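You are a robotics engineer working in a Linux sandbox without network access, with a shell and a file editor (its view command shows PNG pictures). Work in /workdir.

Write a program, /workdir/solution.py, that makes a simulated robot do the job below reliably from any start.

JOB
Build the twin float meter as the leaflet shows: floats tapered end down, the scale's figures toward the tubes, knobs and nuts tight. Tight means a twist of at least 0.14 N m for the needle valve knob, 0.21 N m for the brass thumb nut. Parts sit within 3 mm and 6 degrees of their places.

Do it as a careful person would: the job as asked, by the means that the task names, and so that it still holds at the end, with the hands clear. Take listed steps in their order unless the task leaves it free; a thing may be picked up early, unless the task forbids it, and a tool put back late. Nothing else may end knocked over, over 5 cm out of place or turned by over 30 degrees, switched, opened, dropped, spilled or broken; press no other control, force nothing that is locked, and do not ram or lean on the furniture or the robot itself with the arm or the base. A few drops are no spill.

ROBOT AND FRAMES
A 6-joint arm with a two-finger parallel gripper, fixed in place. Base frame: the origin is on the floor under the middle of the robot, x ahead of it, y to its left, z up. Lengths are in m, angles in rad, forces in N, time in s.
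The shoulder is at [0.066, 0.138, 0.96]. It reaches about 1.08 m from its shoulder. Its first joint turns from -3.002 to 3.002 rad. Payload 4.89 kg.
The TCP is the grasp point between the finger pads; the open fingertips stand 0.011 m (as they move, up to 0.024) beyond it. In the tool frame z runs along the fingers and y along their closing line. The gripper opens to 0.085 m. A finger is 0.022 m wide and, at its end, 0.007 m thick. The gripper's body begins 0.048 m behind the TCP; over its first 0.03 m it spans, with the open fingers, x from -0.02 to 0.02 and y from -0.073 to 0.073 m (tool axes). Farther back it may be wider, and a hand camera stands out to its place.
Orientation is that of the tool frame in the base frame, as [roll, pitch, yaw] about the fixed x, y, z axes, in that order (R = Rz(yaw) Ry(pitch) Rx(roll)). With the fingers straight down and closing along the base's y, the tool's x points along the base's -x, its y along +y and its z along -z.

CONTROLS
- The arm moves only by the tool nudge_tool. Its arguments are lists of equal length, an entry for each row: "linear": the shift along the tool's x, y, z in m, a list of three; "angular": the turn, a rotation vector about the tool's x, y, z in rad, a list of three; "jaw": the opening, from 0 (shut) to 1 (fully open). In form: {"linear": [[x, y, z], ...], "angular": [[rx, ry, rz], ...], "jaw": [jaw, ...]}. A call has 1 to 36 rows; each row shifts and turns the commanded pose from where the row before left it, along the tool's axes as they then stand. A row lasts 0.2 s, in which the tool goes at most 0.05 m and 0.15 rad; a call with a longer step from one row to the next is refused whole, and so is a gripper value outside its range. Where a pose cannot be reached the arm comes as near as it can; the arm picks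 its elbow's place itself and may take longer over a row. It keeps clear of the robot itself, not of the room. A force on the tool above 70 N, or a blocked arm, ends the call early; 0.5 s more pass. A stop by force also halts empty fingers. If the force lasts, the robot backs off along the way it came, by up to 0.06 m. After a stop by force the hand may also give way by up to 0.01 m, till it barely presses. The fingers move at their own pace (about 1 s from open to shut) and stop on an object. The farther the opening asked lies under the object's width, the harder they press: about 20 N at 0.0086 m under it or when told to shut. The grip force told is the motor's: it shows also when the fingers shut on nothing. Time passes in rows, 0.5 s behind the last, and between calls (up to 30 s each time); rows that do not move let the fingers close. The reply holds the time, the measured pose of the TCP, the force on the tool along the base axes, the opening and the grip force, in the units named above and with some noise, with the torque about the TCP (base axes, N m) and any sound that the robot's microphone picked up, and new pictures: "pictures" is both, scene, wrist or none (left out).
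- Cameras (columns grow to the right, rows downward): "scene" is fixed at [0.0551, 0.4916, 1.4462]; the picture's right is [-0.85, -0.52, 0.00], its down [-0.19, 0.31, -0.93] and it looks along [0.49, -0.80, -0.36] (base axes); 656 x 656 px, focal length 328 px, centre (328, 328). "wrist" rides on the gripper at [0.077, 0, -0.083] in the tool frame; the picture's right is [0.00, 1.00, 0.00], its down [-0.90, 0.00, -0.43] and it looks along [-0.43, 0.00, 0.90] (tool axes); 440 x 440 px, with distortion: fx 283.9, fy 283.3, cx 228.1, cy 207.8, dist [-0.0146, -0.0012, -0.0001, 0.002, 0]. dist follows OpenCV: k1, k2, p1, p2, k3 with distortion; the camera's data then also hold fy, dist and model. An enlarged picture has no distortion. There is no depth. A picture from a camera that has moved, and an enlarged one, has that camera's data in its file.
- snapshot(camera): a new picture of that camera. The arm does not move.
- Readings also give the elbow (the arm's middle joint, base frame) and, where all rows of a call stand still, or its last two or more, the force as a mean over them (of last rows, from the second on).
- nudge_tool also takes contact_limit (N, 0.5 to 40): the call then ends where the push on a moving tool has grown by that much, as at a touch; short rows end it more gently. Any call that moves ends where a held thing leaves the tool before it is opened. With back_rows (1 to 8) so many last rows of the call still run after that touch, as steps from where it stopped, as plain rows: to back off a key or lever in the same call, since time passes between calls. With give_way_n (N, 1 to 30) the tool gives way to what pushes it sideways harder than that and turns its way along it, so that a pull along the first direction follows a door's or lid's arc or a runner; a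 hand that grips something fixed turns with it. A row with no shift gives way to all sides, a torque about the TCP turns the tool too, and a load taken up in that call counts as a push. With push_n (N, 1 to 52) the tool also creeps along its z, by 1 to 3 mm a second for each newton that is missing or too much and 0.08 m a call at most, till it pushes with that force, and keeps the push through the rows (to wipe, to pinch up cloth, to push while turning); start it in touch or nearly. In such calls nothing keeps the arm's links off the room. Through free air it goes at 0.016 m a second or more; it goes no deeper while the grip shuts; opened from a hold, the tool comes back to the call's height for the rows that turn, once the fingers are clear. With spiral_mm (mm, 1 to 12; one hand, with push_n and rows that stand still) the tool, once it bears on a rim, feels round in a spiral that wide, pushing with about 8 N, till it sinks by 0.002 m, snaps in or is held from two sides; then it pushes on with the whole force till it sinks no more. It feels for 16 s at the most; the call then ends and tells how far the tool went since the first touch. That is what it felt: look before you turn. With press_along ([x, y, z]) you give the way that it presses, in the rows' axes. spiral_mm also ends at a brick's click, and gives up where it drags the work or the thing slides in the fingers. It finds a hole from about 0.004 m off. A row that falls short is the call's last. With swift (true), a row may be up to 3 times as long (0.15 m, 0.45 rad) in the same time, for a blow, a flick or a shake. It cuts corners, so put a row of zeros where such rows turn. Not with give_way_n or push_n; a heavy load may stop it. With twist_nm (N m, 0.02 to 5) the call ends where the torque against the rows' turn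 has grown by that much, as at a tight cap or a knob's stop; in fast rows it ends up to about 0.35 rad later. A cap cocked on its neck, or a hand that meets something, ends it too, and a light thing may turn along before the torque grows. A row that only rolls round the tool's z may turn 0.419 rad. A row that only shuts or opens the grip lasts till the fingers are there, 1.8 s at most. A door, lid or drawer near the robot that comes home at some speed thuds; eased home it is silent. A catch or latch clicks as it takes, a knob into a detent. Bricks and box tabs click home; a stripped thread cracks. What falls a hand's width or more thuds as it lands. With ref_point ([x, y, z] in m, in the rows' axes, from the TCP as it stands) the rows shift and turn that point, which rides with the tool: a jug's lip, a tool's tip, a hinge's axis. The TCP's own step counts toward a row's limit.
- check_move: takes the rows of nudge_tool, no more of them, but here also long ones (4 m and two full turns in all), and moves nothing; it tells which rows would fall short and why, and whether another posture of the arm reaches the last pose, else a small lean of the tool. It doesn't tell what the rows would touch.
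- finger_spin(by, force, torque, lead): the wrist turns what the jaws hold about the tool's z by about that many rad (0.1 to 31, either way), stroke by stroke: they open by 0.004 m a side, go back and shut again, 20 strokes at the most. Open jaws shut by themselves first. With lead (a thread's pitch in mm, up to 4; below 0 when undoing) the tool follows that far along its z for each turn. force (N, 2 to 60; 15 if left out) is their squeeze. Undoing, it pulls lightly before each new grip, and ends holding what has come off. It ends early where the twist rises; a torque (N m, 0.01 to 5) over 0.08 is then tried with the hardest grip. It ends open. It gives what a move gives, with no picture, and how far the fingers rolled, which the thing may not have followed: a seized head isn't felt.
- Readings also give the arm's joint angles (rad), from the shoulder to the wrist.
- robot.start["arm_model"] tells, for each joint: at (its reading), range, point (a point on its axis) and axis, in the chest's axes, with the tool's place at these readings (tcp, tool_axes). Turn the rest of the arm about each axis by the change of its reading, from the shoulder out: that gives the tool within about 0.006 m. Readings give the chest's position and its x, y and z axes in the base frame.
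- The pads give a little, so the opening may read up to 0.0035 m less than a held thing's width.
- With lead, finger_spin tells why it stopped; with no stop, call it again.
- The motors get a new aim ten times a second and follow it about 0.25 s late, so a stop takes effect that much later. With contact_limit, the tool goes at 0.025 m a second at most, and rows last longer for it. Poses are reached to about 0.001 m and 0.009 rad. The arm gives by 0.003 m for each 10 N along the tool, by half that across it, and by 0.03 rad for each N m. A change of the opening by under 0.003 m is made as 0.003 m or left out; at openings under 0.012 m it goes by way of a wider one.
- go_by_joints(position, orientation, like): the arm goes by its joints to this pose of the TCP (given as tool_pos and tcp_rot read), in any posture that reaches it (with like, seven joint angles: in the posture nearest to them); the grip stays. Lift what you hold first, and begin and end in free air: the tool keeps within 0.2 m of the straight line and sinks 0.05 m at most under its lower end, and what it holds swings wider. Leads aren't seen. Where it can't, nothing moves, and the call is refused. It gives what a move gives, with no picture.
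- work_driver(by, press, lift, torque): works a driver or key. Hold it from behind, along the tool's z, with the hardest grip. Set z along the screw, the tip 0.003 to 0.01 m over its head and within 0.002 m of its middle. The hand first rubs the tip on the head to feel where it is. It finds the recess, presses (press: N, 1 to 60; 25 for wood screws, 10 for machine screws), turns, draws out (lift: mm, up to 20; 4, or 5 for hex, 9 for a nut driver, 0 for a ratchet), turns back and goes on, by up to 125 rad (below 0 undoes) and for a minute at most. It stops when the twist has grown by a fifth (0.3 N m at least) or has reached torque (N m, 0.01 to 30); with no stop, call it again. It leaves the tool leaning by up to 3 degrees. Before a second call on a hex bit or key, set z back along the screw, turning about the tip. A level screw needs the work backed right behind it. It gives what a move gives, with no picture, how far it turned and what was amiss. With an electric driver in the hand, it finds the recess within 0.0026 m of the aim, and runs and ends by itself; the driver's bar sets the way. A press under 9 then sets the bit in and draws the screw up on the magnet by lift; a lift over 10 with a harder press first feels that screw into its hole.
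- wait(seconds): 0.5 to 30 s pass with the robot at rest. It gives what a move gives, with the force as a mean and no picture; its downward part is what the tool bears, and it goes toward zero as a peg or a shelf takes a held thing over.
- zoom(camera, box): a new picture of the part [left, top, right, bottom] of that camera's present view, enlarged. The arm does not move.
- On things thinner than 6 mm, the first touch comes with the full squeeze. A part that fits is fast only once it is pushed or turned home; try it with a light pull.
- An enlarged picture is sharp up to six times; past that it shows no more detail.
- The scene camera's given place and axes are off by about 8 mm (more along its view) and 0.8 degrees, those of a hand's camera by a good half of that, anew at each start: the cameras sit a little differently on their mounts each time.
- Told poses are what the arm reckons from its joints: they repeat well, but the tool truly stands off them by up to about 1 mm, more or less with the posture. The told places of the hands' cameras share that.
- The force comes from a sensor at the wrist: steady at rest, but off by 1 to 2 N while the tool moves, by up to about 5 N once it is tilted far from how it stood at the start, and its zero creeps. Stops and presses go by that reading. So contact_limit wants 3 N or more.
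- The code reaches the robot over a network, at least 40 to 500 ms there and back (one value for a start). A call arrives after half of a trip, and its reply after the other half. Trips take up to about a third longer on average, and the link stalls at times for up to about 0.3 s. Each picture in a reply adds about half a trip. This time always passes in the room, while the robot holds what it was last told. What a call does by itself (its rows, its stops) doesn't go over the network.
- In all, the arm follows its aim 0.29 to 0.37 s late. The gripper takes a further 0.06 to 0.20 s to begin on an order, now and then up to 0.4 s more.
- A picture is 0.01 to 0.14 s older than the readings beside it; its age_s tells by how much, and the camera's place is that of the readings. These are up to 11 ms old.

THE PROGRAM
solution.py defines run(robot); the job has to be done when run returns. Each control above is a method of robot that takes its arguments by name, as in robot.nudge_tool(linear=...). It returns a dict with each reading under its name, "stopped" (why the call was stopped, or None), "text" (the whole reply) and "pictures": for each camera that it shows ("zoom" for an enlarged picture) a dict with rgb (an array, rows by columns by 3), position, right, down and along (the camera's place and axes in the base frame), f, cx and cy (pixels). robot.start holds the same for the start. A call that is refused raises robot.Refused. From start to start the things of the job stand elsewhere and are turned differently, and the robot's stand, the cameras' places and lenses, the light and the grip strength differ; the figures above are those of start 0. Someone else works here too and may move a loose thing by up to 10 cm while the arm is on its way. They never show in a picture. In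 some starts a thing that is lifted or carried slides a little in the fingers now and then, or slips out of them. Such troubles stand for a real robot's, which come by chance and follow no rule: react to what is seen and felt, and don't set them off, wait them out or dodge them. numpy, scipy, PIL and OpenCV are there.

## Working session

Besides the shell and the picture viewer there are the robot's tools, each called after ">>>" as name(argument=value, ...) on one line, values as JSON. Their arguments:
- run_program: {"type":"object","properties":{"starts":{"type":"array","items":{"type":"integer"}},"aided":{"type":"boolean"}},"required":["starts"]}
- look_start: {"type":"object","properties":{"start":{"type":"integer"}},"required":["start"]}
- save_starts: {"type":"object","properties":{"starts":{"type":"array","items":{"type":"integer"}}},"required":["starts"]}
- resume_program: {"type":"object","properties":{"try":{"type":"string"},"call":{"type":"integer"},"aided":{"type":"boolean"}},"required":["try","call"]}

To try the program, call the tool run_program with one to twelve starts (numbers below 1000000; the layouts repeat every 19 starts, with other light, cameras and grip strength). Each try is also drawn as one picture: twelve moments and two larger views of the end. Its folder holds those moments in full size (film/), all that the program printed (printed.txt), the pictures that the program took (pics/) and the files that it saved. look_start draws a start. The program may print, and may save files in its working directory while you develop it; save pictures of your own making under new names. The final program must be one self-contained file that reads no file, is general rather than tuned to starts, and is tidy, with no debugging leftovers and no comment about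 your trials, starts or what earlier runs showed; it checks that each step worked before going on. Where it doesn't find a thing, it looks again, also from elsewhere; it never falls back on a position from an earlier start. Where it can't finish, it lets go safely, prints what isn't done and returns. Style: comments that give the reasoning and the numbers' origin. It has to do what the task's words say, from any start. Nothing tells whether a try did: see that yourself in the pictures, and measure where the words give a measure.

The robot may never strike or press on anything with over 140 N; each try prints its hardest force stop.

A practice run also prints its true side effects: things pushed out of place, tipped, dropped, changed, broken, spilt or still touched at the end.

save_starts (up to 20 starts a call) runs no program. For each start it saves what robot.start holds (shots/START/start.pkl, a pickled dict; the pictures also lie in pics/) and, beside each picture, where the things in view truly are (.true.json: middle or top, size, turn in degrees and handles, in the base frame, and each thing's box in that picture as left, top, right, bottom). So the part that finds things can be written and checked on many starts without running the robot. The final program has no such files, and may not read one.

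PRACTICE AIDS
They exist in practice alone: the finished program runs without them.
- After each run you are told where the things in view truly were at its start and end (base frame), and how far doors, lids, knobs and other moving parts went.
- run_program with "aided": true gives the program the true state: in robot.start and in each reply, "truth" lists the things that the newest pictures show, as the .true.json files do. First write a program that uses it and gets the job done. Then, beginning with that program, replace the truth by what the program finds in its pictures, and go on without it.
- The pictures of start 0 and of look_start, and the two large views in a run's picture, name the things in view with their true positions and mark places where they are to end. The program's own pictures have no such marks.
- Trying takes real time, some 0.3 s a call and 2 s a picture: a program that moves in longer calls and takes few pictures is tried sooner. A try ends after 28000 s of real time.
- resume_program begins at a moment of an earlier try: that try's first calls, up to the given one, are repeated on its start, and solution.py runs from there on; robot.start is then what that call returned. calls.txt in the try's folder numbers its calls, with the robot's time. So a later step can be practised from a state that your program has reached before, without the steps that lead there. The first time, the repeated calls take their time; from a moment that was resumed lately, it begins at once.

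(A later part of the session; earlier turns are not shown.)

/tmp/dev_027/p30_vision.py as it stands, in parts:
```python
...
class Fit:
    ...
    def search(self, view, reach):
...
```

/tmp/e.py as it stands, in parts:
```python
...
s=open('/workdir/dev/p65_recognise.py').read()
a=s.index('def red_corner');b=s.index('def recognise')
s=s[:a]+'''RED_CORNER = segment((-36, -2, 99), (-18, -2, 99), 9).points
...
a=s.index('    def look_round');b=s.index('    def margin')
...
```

View /workdir/runs/027_start1033/film.png

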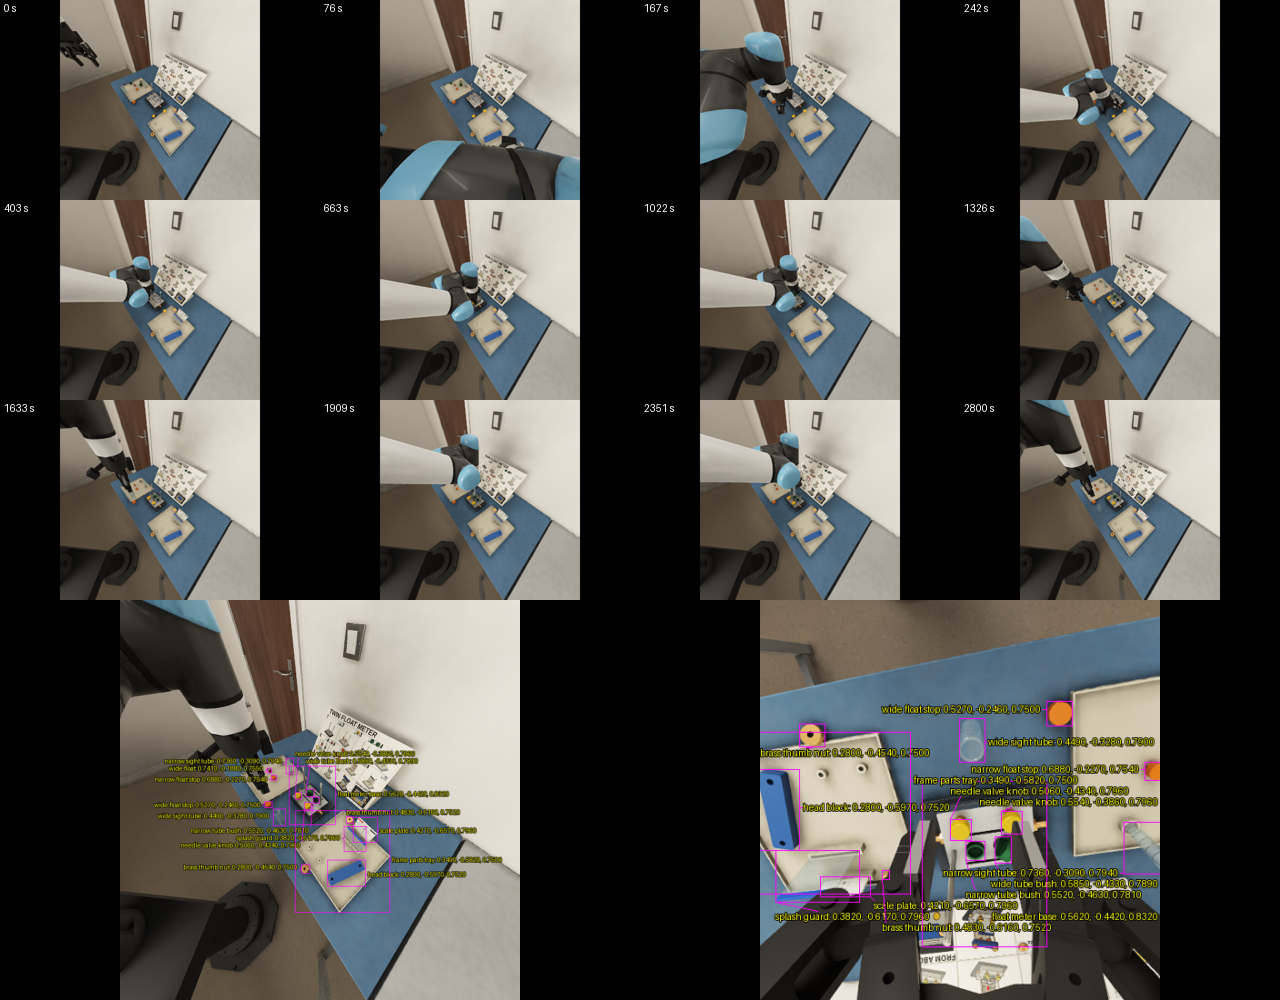

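```bash
cd /workdir; python3 - <<'E'
import re,glob,os
calls={int(l.split()[0]):l.split() for l in open('runs/027_start1033/calls.txt')}
ps=sorted(glob.glob('runs/027_start1033/pics/*_zoom.png'),key=lambda p:int(os.path.basename(p).split('_')[0]))
for p in ps:
    n=int(os.path.basename(p).split('_')[0])
    if 400<float(calls[n][1])<900: print(n,calls[n][1],end=' | ')
E
cat runs/027_start1033/pics/002_zoom.json
```

```text
152 453.6 | 203 611.3 | 207 652.7 | 212 703.4 | 216 744.1 | 217 754.1 | 227 808.5 | {"position": [0.4663, -0.3281, 1.3406], "right": [0.7069, 0.7073, 0.003], "down": [0.6844, -0.6851, 0.2494], "along": [0.1784, -0.1743, -0.9684], "f": 277.6, "cx": 228.7, "cy": 208.3, "age_s": 0.015}Traceback (most recent call last):
  File "<stdin>", line 6, in <module>
KeyError: 1311
```

```bash
cd /workdir; ls runs/027_start1033/pics/*_zoom.png | xargs -n1 basename | cut -d_ -f1 | sort -n | tr '\n' ' ' | cut -c1-900; echo; sed -n 140,300p runs/027_start1033/calls.txt | awk '{printf "%s:%s:%s ",$1,$2,substr($4,1,1)}'
```

```text
002 004 007 009 012 014 017 018 019 020 022 023 024 025 028 029 030 031 034 035 036 037 039 040 041 042 045 046 047 048 051 053 056 058 061 063 066 069 071 074 076 079 081 084 086 089 091 093 096 098 101 103 105 108 110 113 115 117 120 122 125 127 131 136 140 141 152 203 207 212 216 217 227 275 280 285 288 295 297 299 303 311 313 315 320 328 330 332 336 345 347 349 353 358 361 365 366 371 375 380 383 384 390 392 398 401 402 407 408 440 441 473 474 506 507 539 548 550 553 558 564 573 576 579 584 587 588 593 594 626 627 658 659 691 692 728 730 733 738 744 753 755 758 764 767 768 773 774 805 806 838 839 870 871 904 912 914 917 922 929 938 940 943 948 953 955 957 959 961 964 969 977 986 988 991 996 999 1000 1005 1006 1038 1039 1070 1071 1102 1103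 1136 1144 1146 1149 1154 1160 1170 1172 1175 1180 1186 1195 1197 1200 1205 1208 1209 1214 1215 1247 1248 1279 1280 1311 1312 1345 

140:332.7:n 141:342.4:n 142:352.4:n 143:362.4:n 144:373.0:n 145:382.8:n 146:392.9:n 147:402.9:n 148:413.3:n 149:423.3:n 150:433.1:n 151:443.0:n 152:453.6:n 153:463.3:n 154:473.3:n 155:483.5:n 156:493.3:n 157:500.0:n 158:503.9:n 159:507.6:n 160:509.0:n 161:512.4:n 162:513.8:n 163:517.6:n 164:519.0:n 165:522.3:n 166:523.7:n 167:525.1:n 168:527.2:n 169:527.3:z 170:530.8:n 171:532.0:n 172:534.0:n 173:534.1:z 174:535.3:n 175:538.3:n 176:540.2:n 177:542.4:n 178:542.5:z 179:548.0:n 180:552.6:n 181:552.7:z 182:553.2:z 183:554.5:n 184:556.2:n 185:557.4:n 186:559.2:n 187:560.6:n 188:562.8:n 189:565.6:n 190:566.7:n 191:568.3:n 192:568.5:z 193:569.6:n 194:572.5:n 195:574.1:n 196:575.7:n 197:586.5:n 198:590.7:n 199:594.5:n 200:596.0:n 201:597.3:n 202:601.1:n 203:611.3:n 204:621.7:n 205:632.3:n 206:642.9:n 207:652.7:n 208:663.0:n 209:673.0:n 210:682.8:n 211:693.4:n 212:703.4:n 213:714.0:n 214:724.2:n 215:734.2:n 216:744.1:n 217:754.1:n 218:764.3:n 219:774.1:n 220:784.0:n 221:791.0:n 222:795.0:n 223:798.8:n 224:800.2:n 225:803.5:n 226:804.9:n 227:808.5:n 228:809.9:n 229:813.7:n 230:815.0:n 231:818.4:n 232:819.8:n 233:822.0:n 234:822.1:z 235:827.0:n 236:828.3:n 237:830.3:n 238:830.4:z 239:831.5:n 240:834.3:n 241:835.9:n 242:838.1:n 243:838.2:z 244:846.2:n 245:854.1:n 246:854.2:z 247:857.3:n 248:863.2:n 249:865.4:n 250:868.4:n 251:871.0:n 252:871.1:z 253:874.4:n 254:874.5:z 255:878.8:n 256:878.9:z 257:883.0:n 258:884.8:n 259:886.7:n 260:886.9:z 261:888.1:n 262:890.9:n 263:892.4:n 264:894.0:n 265:896.2:n 266:899.8:n 267:901.6:n 268:901.7:z 269:905.0:n 270:905.1:z 271:909.4:n 272:909.5:z 273:915.1:n 274:916.9:n 275:918.9:n 276:919.0:z 277:920.1:n 278:923.1:n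 279:925.1:n 280:926.6:n 281:928.8:n 282:932.6:n 283:934.4:n 284:934.5:z 285:937.9:n 286:938.0:z 287:942.2:n 288:942.4:z 289:948.2:n 290:950.0:n 291:952.1:n 292:952.2:z 293:953.4:n 294:956.2:n 295:958.0:n 296:959.6:n 297:961.8:n 298:968.2:n 299:970.2:n 300:970.4:z 
```

```bash
cd /workdir; python3 - <<'E'
import cv2,numpy as np,glob,os
ns=[275,280,285,288,295,297,299,303,311,313,315,320,328,330,332,336,345,347,349,353,358,361,365,366]
ims=[]
for n in ns:
    im=cv2.resize(cv2.imread(f'runs/027_start1033/pics/{n:03d}_zoom.png'),(300,300));cv2.putText(im,str(n),(5,22),0,0.8,(255,0,255),2);ims.append(im)
cv2.imwrite('pics/a.png',np.vstack([np.hstack(ims[i:i+6]) for i in range(0,24,6)]))
E
```

```text
(no output)
```

View /workdir/pics/a.png

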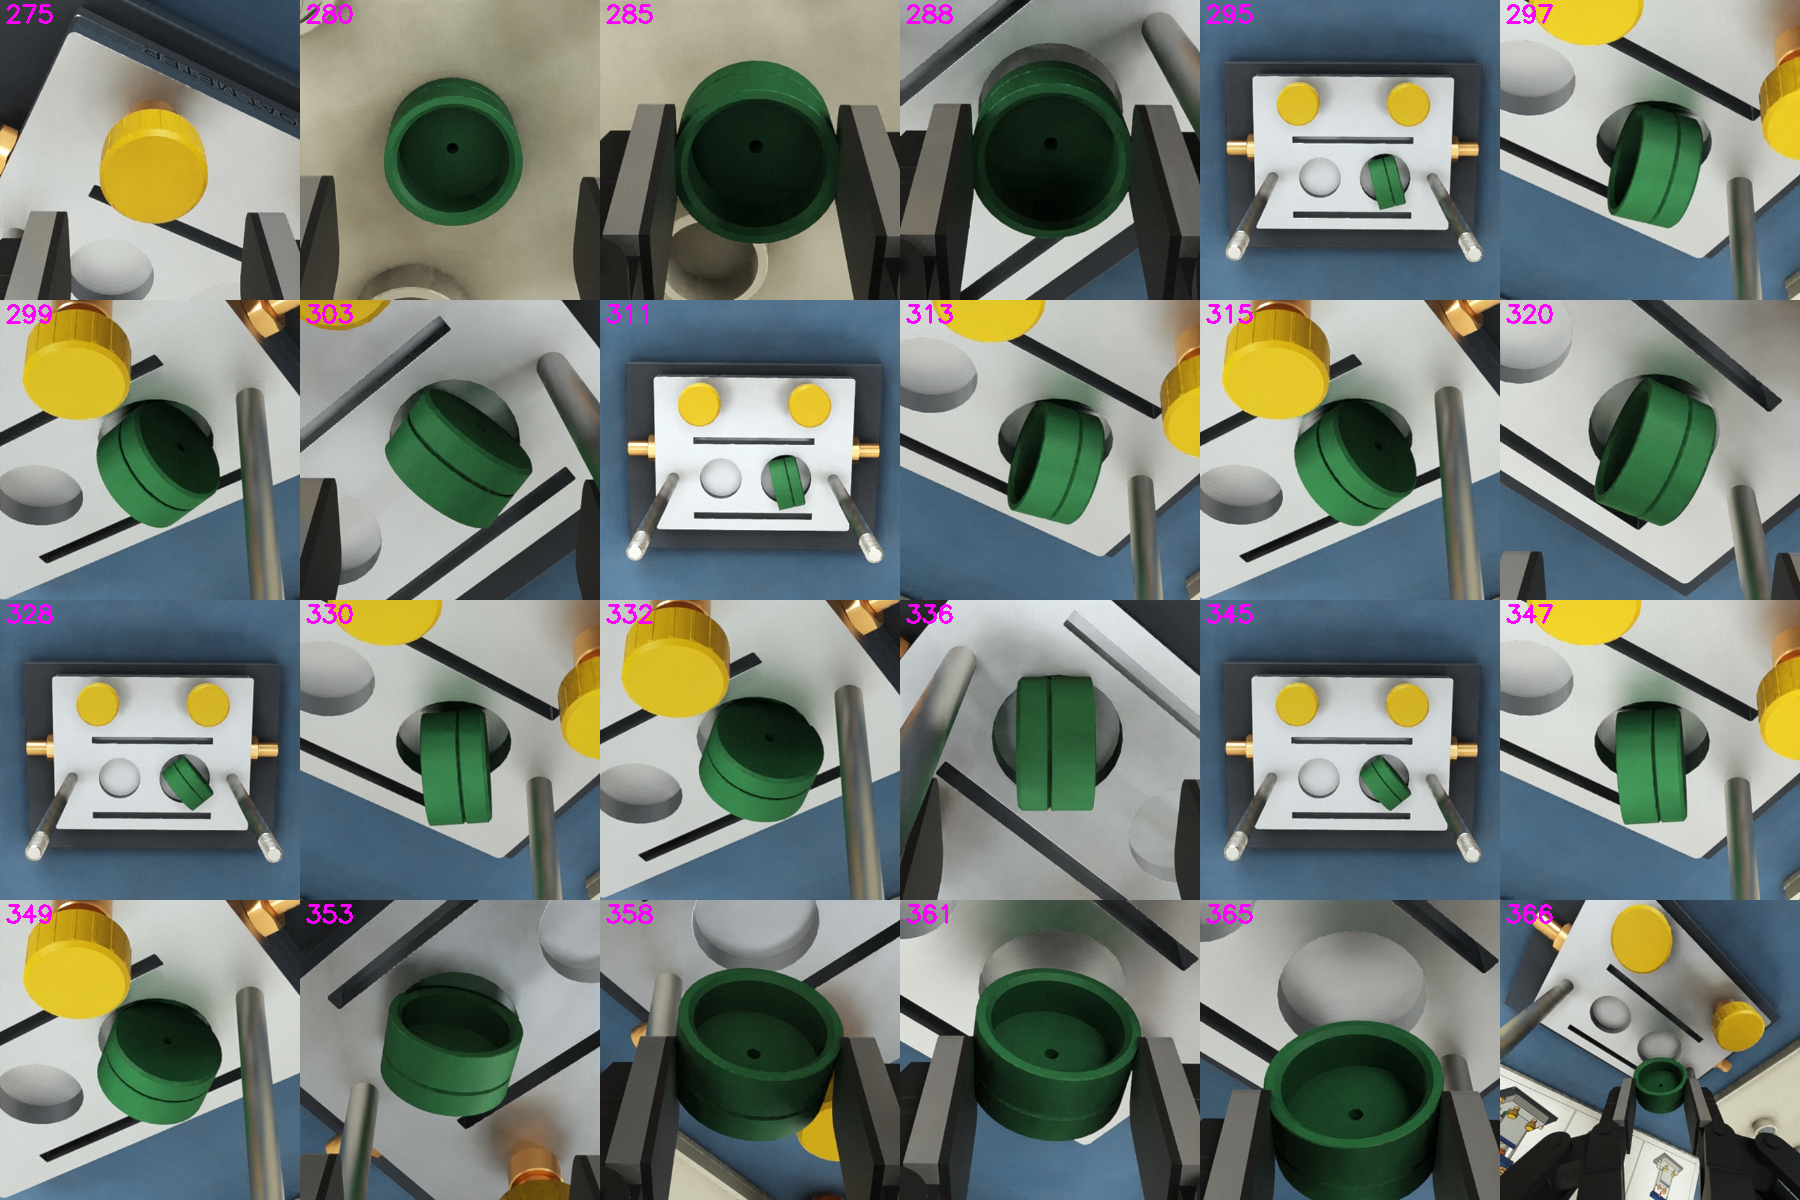

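```bash
cd /workdir; python3 - <<'E'
import cv2,numpy as np,glob,os
ns=[353,358,361,365,366,371,375,380,383,384,390,392,398,401,402,407,408,440]
ims=[]
for n in ns:
    im=cv2.resize(cv2.imread(f'runs/027_start1033/pics/{n:03d}_zoom.png'),(300,300));cv2.putText(im,str(n),(5,22),0,0.8,(255,0,255),2);ims.append(im)
cv2.imwrite('pics/a.png',np.vstack([np.hstack(ims[i:i+6]) for i in range(0,18,6)]))
E
cat dev/vv.py; sed -n 1,60p dev/p70_eyes.py
```

```text
exec(open('/workdir/dev/ev.py').read())
def pic(run,tag,n,k=0,kind=None,key='pose'):
    e=[e for e in events(run) if e['tag']==tag and e['n']==n][0];v=views_of(e)[k];im=v.rgb.copy()
    if kind is not None:
        for q in v.project(cont(v,kind.shape,e[key])): cv2.circle(im,tuple(np.rint(q).astype(int).tolist()),1,(255,0,255),-1)
    return cv2.resize(im,(420,420))
def sheet(ims,c=3):
    while len(ims)%c: ims.append(ims[0]*0)
    cv2.imwrite('/workdir/pics/a.png',np.vstack([np.hstack(ims[i:i+c]) for i in range(0,len(ims),c)])[...,::-1])


# ------------------------------------------------------------------- looking

class Eyes:
    """Takes the wrist camera to where it sees a thing, and fits the thing to what it shows."""

    def __init__(self, world):
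        self.world, self.arm, self.mount = world, world.arm, Mount()
        self.lens = View(world.robot.start["pictures"]["wrist"], self.mount)
        self.seat = self.arm.pose.inverse() @ self.lens.told

    def camera_at(self, pose):
        return pose @ self.seat @ self.mount.error

    def zoom(self, target, span):
        """An enlarged picture, about a span (m) wide at the target, from where the arm stands."""
        q = self.camera_at(self.arm.pose).local(target)
        side = self.lens.side
        # Beyond six times an enlargement shows no more.
        half = int(np.clip(self.lens.f * span / 2 / q[2], side / 12, side / 2 - 1))
        column, row = np.clip(self.lens.centre + self.lens.f * q[:2] / q[2], half, side - half).astype(int).tolist()
        reply = self.world.robot.zoom(camera="wrist", box=[column - half, row - half, column + half, row + half])
        view = View(reply["pictures"]["zoom"], self.mount)
        view.note_hand(placed(gripper_balls(round(self.arm.gap / MM)), self.arm.pose))
        return view

    def gaze(self, target, azimuth, slant, distance):
        """The tool's pose at which the camera looks at the target from an azimuth, a slant off the vertical."""
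        back = np.sin(slant) * heading(azimuth) + np.cos(slant) * EZ
        right = -heading(azimuth + np.pi / 2)
        return Pose(target + distance * back, np.c_[right, np.cross(-back, right), -back]) @ self.seat.inverse()

    def face(self, target, azimuth, slant, distance):
        """Faces a target from the given side, or from the nearest one that is within reach and has a free view."""
        # Open fingers leave the widest view.
        gap = FULL_GAP if self.world.held is None else None
        balls, obstacles = gripper_balls(round(gap / MM)) if gap else self.world.moving_balls(), self.world.obstacles()
        others = [thing for thing in self.world.standing() if thing.distance(target) > 6 * MM]
        changes = itertools.product(np.arange(-2.4, 2.5, 0.3), (0, -0.2, 0.2), (0, 0.04, 0.08, -0.06, 0.14, -0.12))
        poses = (self.gaze(target, azimuth + aside, slant + flatter, distance + farther)
                 for aside, flatter, farther in sorted(changes, key=lambda change: np.abs(change) @ (1, 2, 6)))
        free = (pose for pose in poses if self.world.clearance(pose, balls, obstacles) > 20 * MM
                and in_sight(target, self.camera_at(pose).p, others))
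        for pose in itertools.islice(free, 8):
            with contextlib.suppress(NoWay):
                return self.world.travel(pose, gap)
        raise NoWay("no place to look from")

    def look(self, target, span, azimuth, slant, distance):
        self.face(target, azimuth, slant, distance)
        return self.zoom(target, span)
```

View /workdir/pics/a.png

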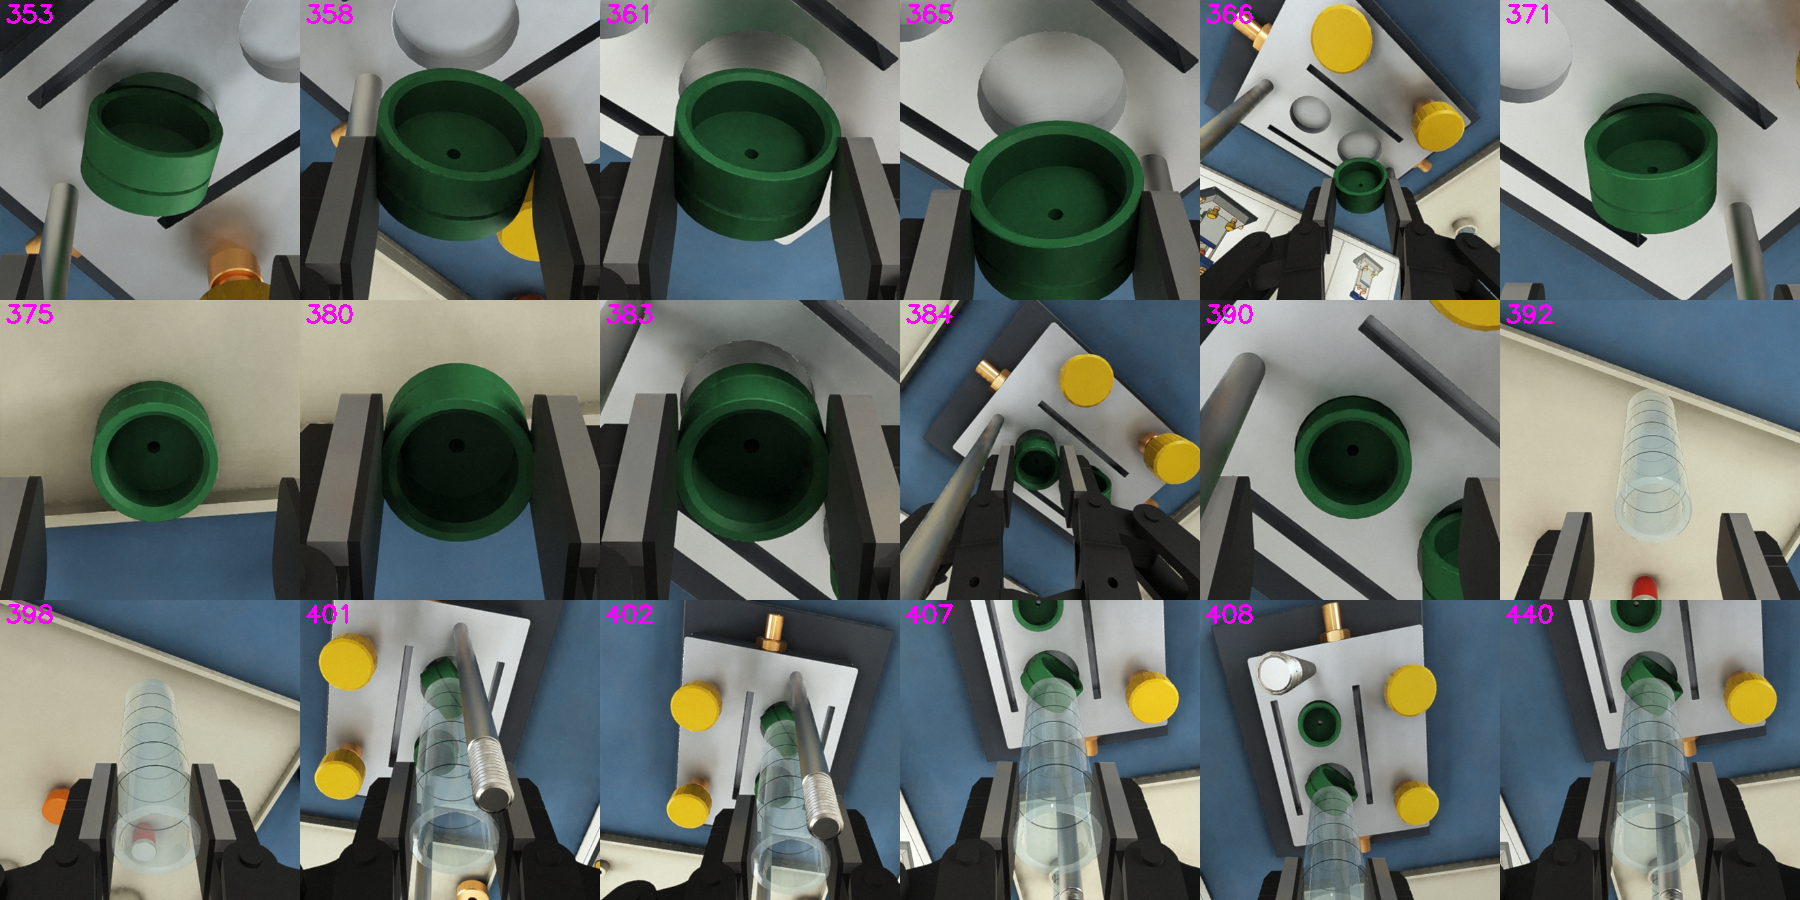

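```bash
cd /workdir; python3 - <<'E'
import re,glob,collections,numpy as np
D=collections.defaultdict(list);H=collections.defaultdict(list)
for f in glob.glob('runs/02[2-4]_start*/log.txt'):
    cur=None
    for l in open(f):
        m=re.search(r'===== (.*)',l)
        if m: cur=m.group(1).strip()
        m=re.search(r'mounted (\d) (.*?) q([-\d.]+) c([\d.]+) s([\d.]+) e([\d.]+) n(\d+) at .*? tilt (\d+)',l)
        if m: D[m.group(2),m.group(1)].append((float(m.group(3)),float(m.group(6)),int(m.group(8))))
        m=re.search(r'inhand ([\d.]+) (\d+) ([\d.]+)',l)
        if m: H[cur].append(float(m.group(3)))
for k in sorted(D):
    a=np.array(D[k]);print(k,len(a),'q',np.sort(a[:,0])[:5],'e',np.sort(a[:,1])[:6],'med',np.median(a[:,1]),'tilt',a[:,2].max())
for k in H: print(k,len(H[k]),np.sort(H[k])[:10],np.median(H[k]))
E
cat dev/ev.py; sed -n 1,110p dev/p30_vision.py
```

```text
('brass thumb nut', '1') 22 q [1.56 1.58 1.58 1.58 1.6 ] e [0.72 0.75 0.75 0.76 0.77 0.77] med 0.79 tilt 0.0
('head block', '1') 12 q [0.36 1.24 1.29 1.31 1.31] e [0.2  0.41 0.43 0.5  0.58 0.62] med 0.63 tilt 0.0
('head block', '2') 12 q [0.22 0.23 0.23 0.24 0.25] e [0.23 0.25 0.25 0.25 0.25 0.27] med 0.27 tilt 0.0
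('narrow float', '1') 12 q [0.95 0.99 1.08 1.1  1.1 ] e [0.36 0.38 0.39 0.4  0.44 0.45] med 0.45999999999999996 tilt 0.0
('narrow float stop', '1') 12 q [1.55 1.63 1.64 1.66 1.66] e [0.63 0.71 0.72 0.73 0.74 0.75] med 0.75 tilt 0.0
('narrow sight tube', '1') 12 q [0.47 0.51 0.51 0.57 0.86] e [0.21 0.23 0.25 0.28 0.32 0.41] med 0.42 tilt 0.0
('narrow sight tube', '2') 1 q [1.21] e [0.39] med 0.39 tilt 0.0
('narrow tube bush', '1') 12 q [1.57 1.6  1.6  1.61 1.63] e [0.73 0.74 0.75 0.76 0.78 0.78] med 0.78 tilt 0.0
('needle valve knob', '1') 24 q [1.17 1.36 1.45 1.49 1.54] e [0.65 0.67 0.67 0.67 0.68 0.68] med 0.695 tilt 0.0
('scale plate', '1') 15 q [0.42 0.46 0.52 0.59 0.68] e [0.36 0.47 0.48 0.5  0.51 0.54] med 0.56 tilt 3.0
('splash guard', '1') 19 q [1.32 1.33 1.37 1.37 1.38] e [0.45 0.46 0.49 0.51 0.51 0.51] med 0.55 tilt 3.0
('wide float', '1') 12 q [1.14 1.17 1.21 1.22 1.22] e [0.45 0.46 0.46 0.46 0.46 0.46] med 0.475 tilt 0.0
('wide float stop', '1') 12 q [1.58 1.64 1.65 1.65 1.66] e [0.63 0.71 0.71 0.71 0.73 0.74] med 0.74 tilt 0.0
('wide sight tube', '1') 12 q [0.93 0.99 0.99 1.01 1.01] e [0.23 0.27 0.29 0.31 0.34 0.34] med 0.345 tilt 0.0
('wide tube bush', '1') 12 q [1.6  1.64 1.65 1.7  1.71] e [0.69 0.71 0.71 0.77 0.79 0.8 ] med 0.81 tilt 0.0
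scale plate 0 23 [0.73 0.74 0.8  0.82 0.82 0.83 0.84 0.85 0.85 0.85] 0.86
splash guard 0 11 [0.59 0.59 0.63 0.63 0.64 0.64 0.64 0.65 0.65 0.66] 0.64
splash guard 1 17 [0.52 0.55 0.56 0.56 0.58 0.58 0.59 0.6  0.6  0.62] 0.6
needle valve knob 48 [0.52 0.52 0.54 0.58 0.69 0.73 0.74 0.75 0.76 0.78] 0.82
wide tube bush 26 [0.67 0.68 0.71 0.72 0.72 0.73 0.73 0.73 0.74 0.74] 0.755
narrow tube bush 25 [0.68 0.69 0.7  0.71 0.73 0.73 0.73 0.73 0.74 0.74] 0.76
wide sight tube 24 [0.39 0.39 0.44 0.45 0.45 0.45 0.47 0.5  0.52 0.53] 0.57
narrow sight tube 25 [0.32 0.37 0.39 0.4  0.41 0.42 0.43 0.44 0.46 0.47] 0.52
wide float 24 [0.58 0.6  0.6  0.61 0.61 0.62 0.64 0.64 0.64 0.64] 0.64
narrow float 28 [0.58 0.58 0.61 0.61 0.64 0.65 0.65 0.65 0.66 0.66] 0.705
wide float stop 24 [0.76 0.77 0.77 0.77 0.79 0.8  0.8  0.8  0.83 0.83] 0.855
narrow float stop 26 [0.56 0.66 0.71 0.79 0.79 0.8  0.82 0.82 0.82 0.82] 0.84
scale plate 37 [0.61 0.7  0.74 0.75 0.75 0.76 0.78 0.79 0.79 0.79] 0.82
splash guard 29 [0.53 0.54 0.55 0.55 0.56 0.56 0.57 0.57 0.58 0.59] 0.63
head block 24 [0.72 0.72 0.75 0.77 0.79 0.79 0.79 0.82 0.83 0.83] 0.87
brass thumb nut 45 [0.78 0.78 0.79 0.79 0.8  0.81 0.81 0.83 0.83 0.84] 0.89
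splash guard 2 2 [0.69 0.79] 0.74
splash guard 3 5 [0.49 0.52 0.62 0.64 0.68] 0.62
scale plate 1 9 [0.53 0.54 0.54 0.61 0.63 0.64 0.65 0.66 0.74] 0.63
# rebuilds worlds and views from a run's events.pkl
exec(open('/workdir/dev/lib.py').read())
class R_: pass
def up(x): return Pose(x[1],x[2]) if isinstance(x,tuple) and len(x)==3 and isinstance(x[0],str) and x[0]=='pose' else x
def events(run):
    out=[]
    with open(f'/workdir/runs/{run}/events.pkl','rb') as f:
        while True:
            try: e=pickle.load(f)
            except EOFError: break
            e={k:up(v) for k,v in e.items()};e['run']=run;out.append(e)
    return out
import json
@functools.lru_cache(None)
def picindex(run):
    fs=sorted(glob.glob(f'/workdir/runs/{run}/pics/*_zoom.json'));js=[json.load(open(f)) for f in fs]
    js=[j.get('camera',j) if isinstance(j.get('camera'),dict) else j for j in js]
    return fs,np.array([[*np.multiply(j['position'],1e4),j['f'],j['cx'],j['cy']] for j in js])
def picfile(run,p,f,c):
    fs,A=picindex(run);d=np.abs(A-[*(p*1e4),f,c[0]+.5,c[1]+.5]).sum(1);assert d.min()<3,d.min()
    return fs[d.argmin()][:-4]+'png'
OLD=[False]
@functools.lru_cache(None)
def colours(run):
    s=[e for e in events(run) if e['tag']=='survey'][0];V=views_of(s,False);m=Mount()
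    balance(m,V,[t for t in world_of(s).things if t.name=='tray']);return m.gain,m.vividness
def views_of(e,fresh=True):
    m=Mount();m.error=up(e['mount'][0]);m.gain=e['mount'][1];V=[]
    if fresh and not OLD[0]: m.gain,m.vividness=colours(e['run'])
    for n,told,f,c,tool,gap in e['views']:
        told=up(told);rgb=cv2.imread(picfile(e['run'],told.p,f,c))[...,::-1].copy()
        v=View(dict(rgb=rgb,f=f,cx=c[0]+.5,cy=c[1]+.5,right=told.R[:,0],down=told.R[:,1],along=told.R[:,2],position=told.p),m)
        v.tool=up(tool);v.number=n;v.note_hand(placed(gripper_balls(round(gap/MM)),v.tool));V.append(v)
    return V
def world_of(e):
    r=R_();r.start=pickle.load(open('/workdir/shots/0/start.pkl','rb'));w=World(r)
    w.arm.pose=w.arm.aim=e['tool'];w.arm.gap=e['gap'];w.in_hand=e['in_hand']
    for name,tube,pose,mounted in e['things']:
        pose=up(pose)
        if name=='meter base': w.base.pose=pose
        elif name=='leaflet': w.things.append(Thing(name,LEAFLET,pose,LEAFLET_COATS))
        elif name=='tray':
            t=Thing(name,TUBE_TRAY if tube else FRAME_TRAY,pose);w.things.append(t)
            w.holders+=[Seat([kind], at_mm(x, y, TRAY_FLOOR), t, 12) for kind, (x, y, _) in zip((WIDE_TUBE, NARROW_TUBE), TUBE_HOLDERS)] if tube else [Seat([SCALE, GUARD], at_mm(0, y, TRAY_FLOOR), t, 16) for y in (SCALE_HOLDER, GUARD_HOLDER)]
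        elif name in KINDS:
            p=Part(KINDS[name],pose);w.parts.append(p)
            if mounted: p.on_base=w.base.pose.inverse()@pose
            if name==e['held'] and w.held is None: w.held=p
    w.holders.append(Seat([SCALE], at_mm(0, FRONT_SLOT, 24), w.base, 16))
    return w
def cont(v,shape,pose,others=()): return seen_contour(v,shape,pose,others).points


# ------------------------------------------------------------------ pictures

FAINT = 0.006  # the faintest edge, in tone per pixel: about twice what grain gives


class View:
    """A picture without distortion, and where its camera stood.

    The camera's frame has x to the picture's right, y down and z along the view. The mount is
    shared by all views of one camera.
    """
    SECTORS = 8

    def __init__(self, picture, mount):
        self.rgb, self.mount = picture["rgb"], mount
        self.f, self.centre = picture["f"], np.array([picture["cx"], picture["cy"]]) - 0.5
        u, _, vt = np.linalg.svd(np.c_[picture["right"], picture["down"], picture["along"]])
        self.told = Pose(picture["position"], u @ vt)
        self.side = self.rgb.shape[0]
        # A root evens out the contrast between dark and bright parts of the picture.
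        self.tone = cv2.GaussianBlur((self.rgb.astype(np.float32) / 255 + 0.03) ** 0.7, (0, 0), 0.8)
        self.hand_depth = np.full(self.rgb.shape[:2], np.inf, np.float32)
        self.hsv = None

    def likeness(self, paint):
        """How much each pixel looks like the paint, from 0 to 1."""
        if self.hsv is None:
            balanced = cv2.GaussianBlur(self.rgb * (self.mount.gain / 255).astype(np.float32), (0, 0), 1.2)
            self.hsv = cv2.cvtColor(balanced, cv2.COLOR_RGB2HSV)
            self.hsv[..., 0] = (self.hsv[..., 0] + 60) % 360 - 60
            self.hsv[..., 1] = 1 - np.abs(1 - self.hsv[..., 1]) ** self.mount.vividness
        # The median drops the thin seams in which two other colours mix to this one.
        return cv2.medianBlur(paint.likeness(self.hsv), 5)

    def edge_maps(self):
        """For step edges and dark lines, and for each sector of their normal: where they are, 0 to 255."""
        dx, dy = (cv2.Sobel(self.tone, -1, *order, scale=1 / 8) for order in ((1, 0), (0, 1)))
        strength, grey = np.sqrt((dx ** 2 + dy ** 2).sum(2)) + 1e-6, self.tone.mean(2)
        crest = (strength / cv2.dilate(strength, np.ones((5, 5)))) ** 4 * np.minimum(strength / (4 * FAINT), 1)
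        maps = np.zeros((2, self.SECTORS, *grey.shape), np.uint8)
        for k in range(self.SECTORS):
            x, y, _ = heading(np.pi * k / self.SECTORS).tolist()
            beside = [cv2.warpAffine(grey, np.array([[1, 0, s * x], [0, 1, s * y]]), grey.shape,
                                     borderMode=cv2.BORDER_REPLICATE) for s in (-2, 2)]
            step = crest * (((x * dx + y * dy) ** 2).sum(2) / strength ** 2) ** 4
            line = np.clip((np.minimum(*beside) - grey - FAINT) / (4 * FAINT), 0, 1)
            for kind, found in ((STEP_EDGE, step), (DARK_LINE, line)):
                maps[kind, k] = 255 * cv2.GaussianBlur(cv2.dilate(found, np.ones((3, 3))), (0, 0), 1)
        return maps

    def outline(self, points):
        """The convex outline of points in the picture, in sixteenths of a pixel."""
        return cv2.convexHull(np.rint(16 * np.clip(self.project(points), -5e4, 5e4)).astype(np.int32))

    def note_hand(self, balls):
        """Marks how far off the hand is wherever it is in the picture."""
        depth, pixels = self.camera.local(balls[:, :3])[:, 2], self.project(balls[:, :3])
        radii = (1.7 * MM + 2.5 * balls[:, 3]) * self.f / np.maximum(depth, 0.01)
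        inside = (depth > 0.03) & (np.abs(pixels - self.side / 2).max(1) < self.side / 2 + radii)
        for k in sorted(np.flatnonzero(inside), key=lambda k: -depth[k]):
            cv2.circle(self.hand_depth, np.rint(pixels[k]).astype(int).tolist(), int(radii[k]) + 1, float(depth[k]), -1)

    @property
    def camera(self):
        return self.told @ self.mount.error

    def project(self, points):
        q = self.camera.local(points)
        return self.centre + self.f * q[..., :2] / np.maximum(q[..., 2:], 0.005)

    def scale(self, point):
        """Pixels per metre at a point."""
        return self.f / max(self.camera.local(point)[2], 0.005)

    def shows(self, points, border=2):
        """Which points fall inside the picture and aren't behind the gripper."""
        pixels = self.project(points)
        inside = ((pixels > border) & (pixels < self.side - 1 - border)).all(-1)
        at = np.clip(np.rint(pixels), 0, self.side - 1).astype(int)
        depth = self.camera.local(points)[..., 2]
        return inside & (depth > 0.01) & (depth < self.hand_depth[at[..., 1], at[..., 0]])

    def sample(self, image, pixels):
        pixels = np.asarray(pixels, np.float32)
        return cv2.remap(image, pixels[..., 0], pixels[..., 1], cv2.INTER_LINEAR, borderMode=cv2.BORDER_REPLICATE)


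class Mount:
    """What is learnt about a camera: how it sits against its told place, and what makes its colours true."""

    def __init__(self):
        self.error, self.gain, self.vividness = Pose(), np.ones(3), 1.0


def seen_contour(view, shape, pose, others=()):
    """The shape's contour in the outer frame, less what the other (shape, pose) pairs hide."""
    eye = view.camera.p
    contour = shape.contour(pose.local(eye)).placed(pose)
    contour = contour[view.shows(contour.points)]
    for other, place in others:
        for solid in other.opaque:
            contour = contour[~blocked(contour.points, eye, solid, place, skin=-0.5 * MM)]
    return contour


class Match:
    """For each point of a contour, the picture's edge that lies across it within reach (m)."""
```

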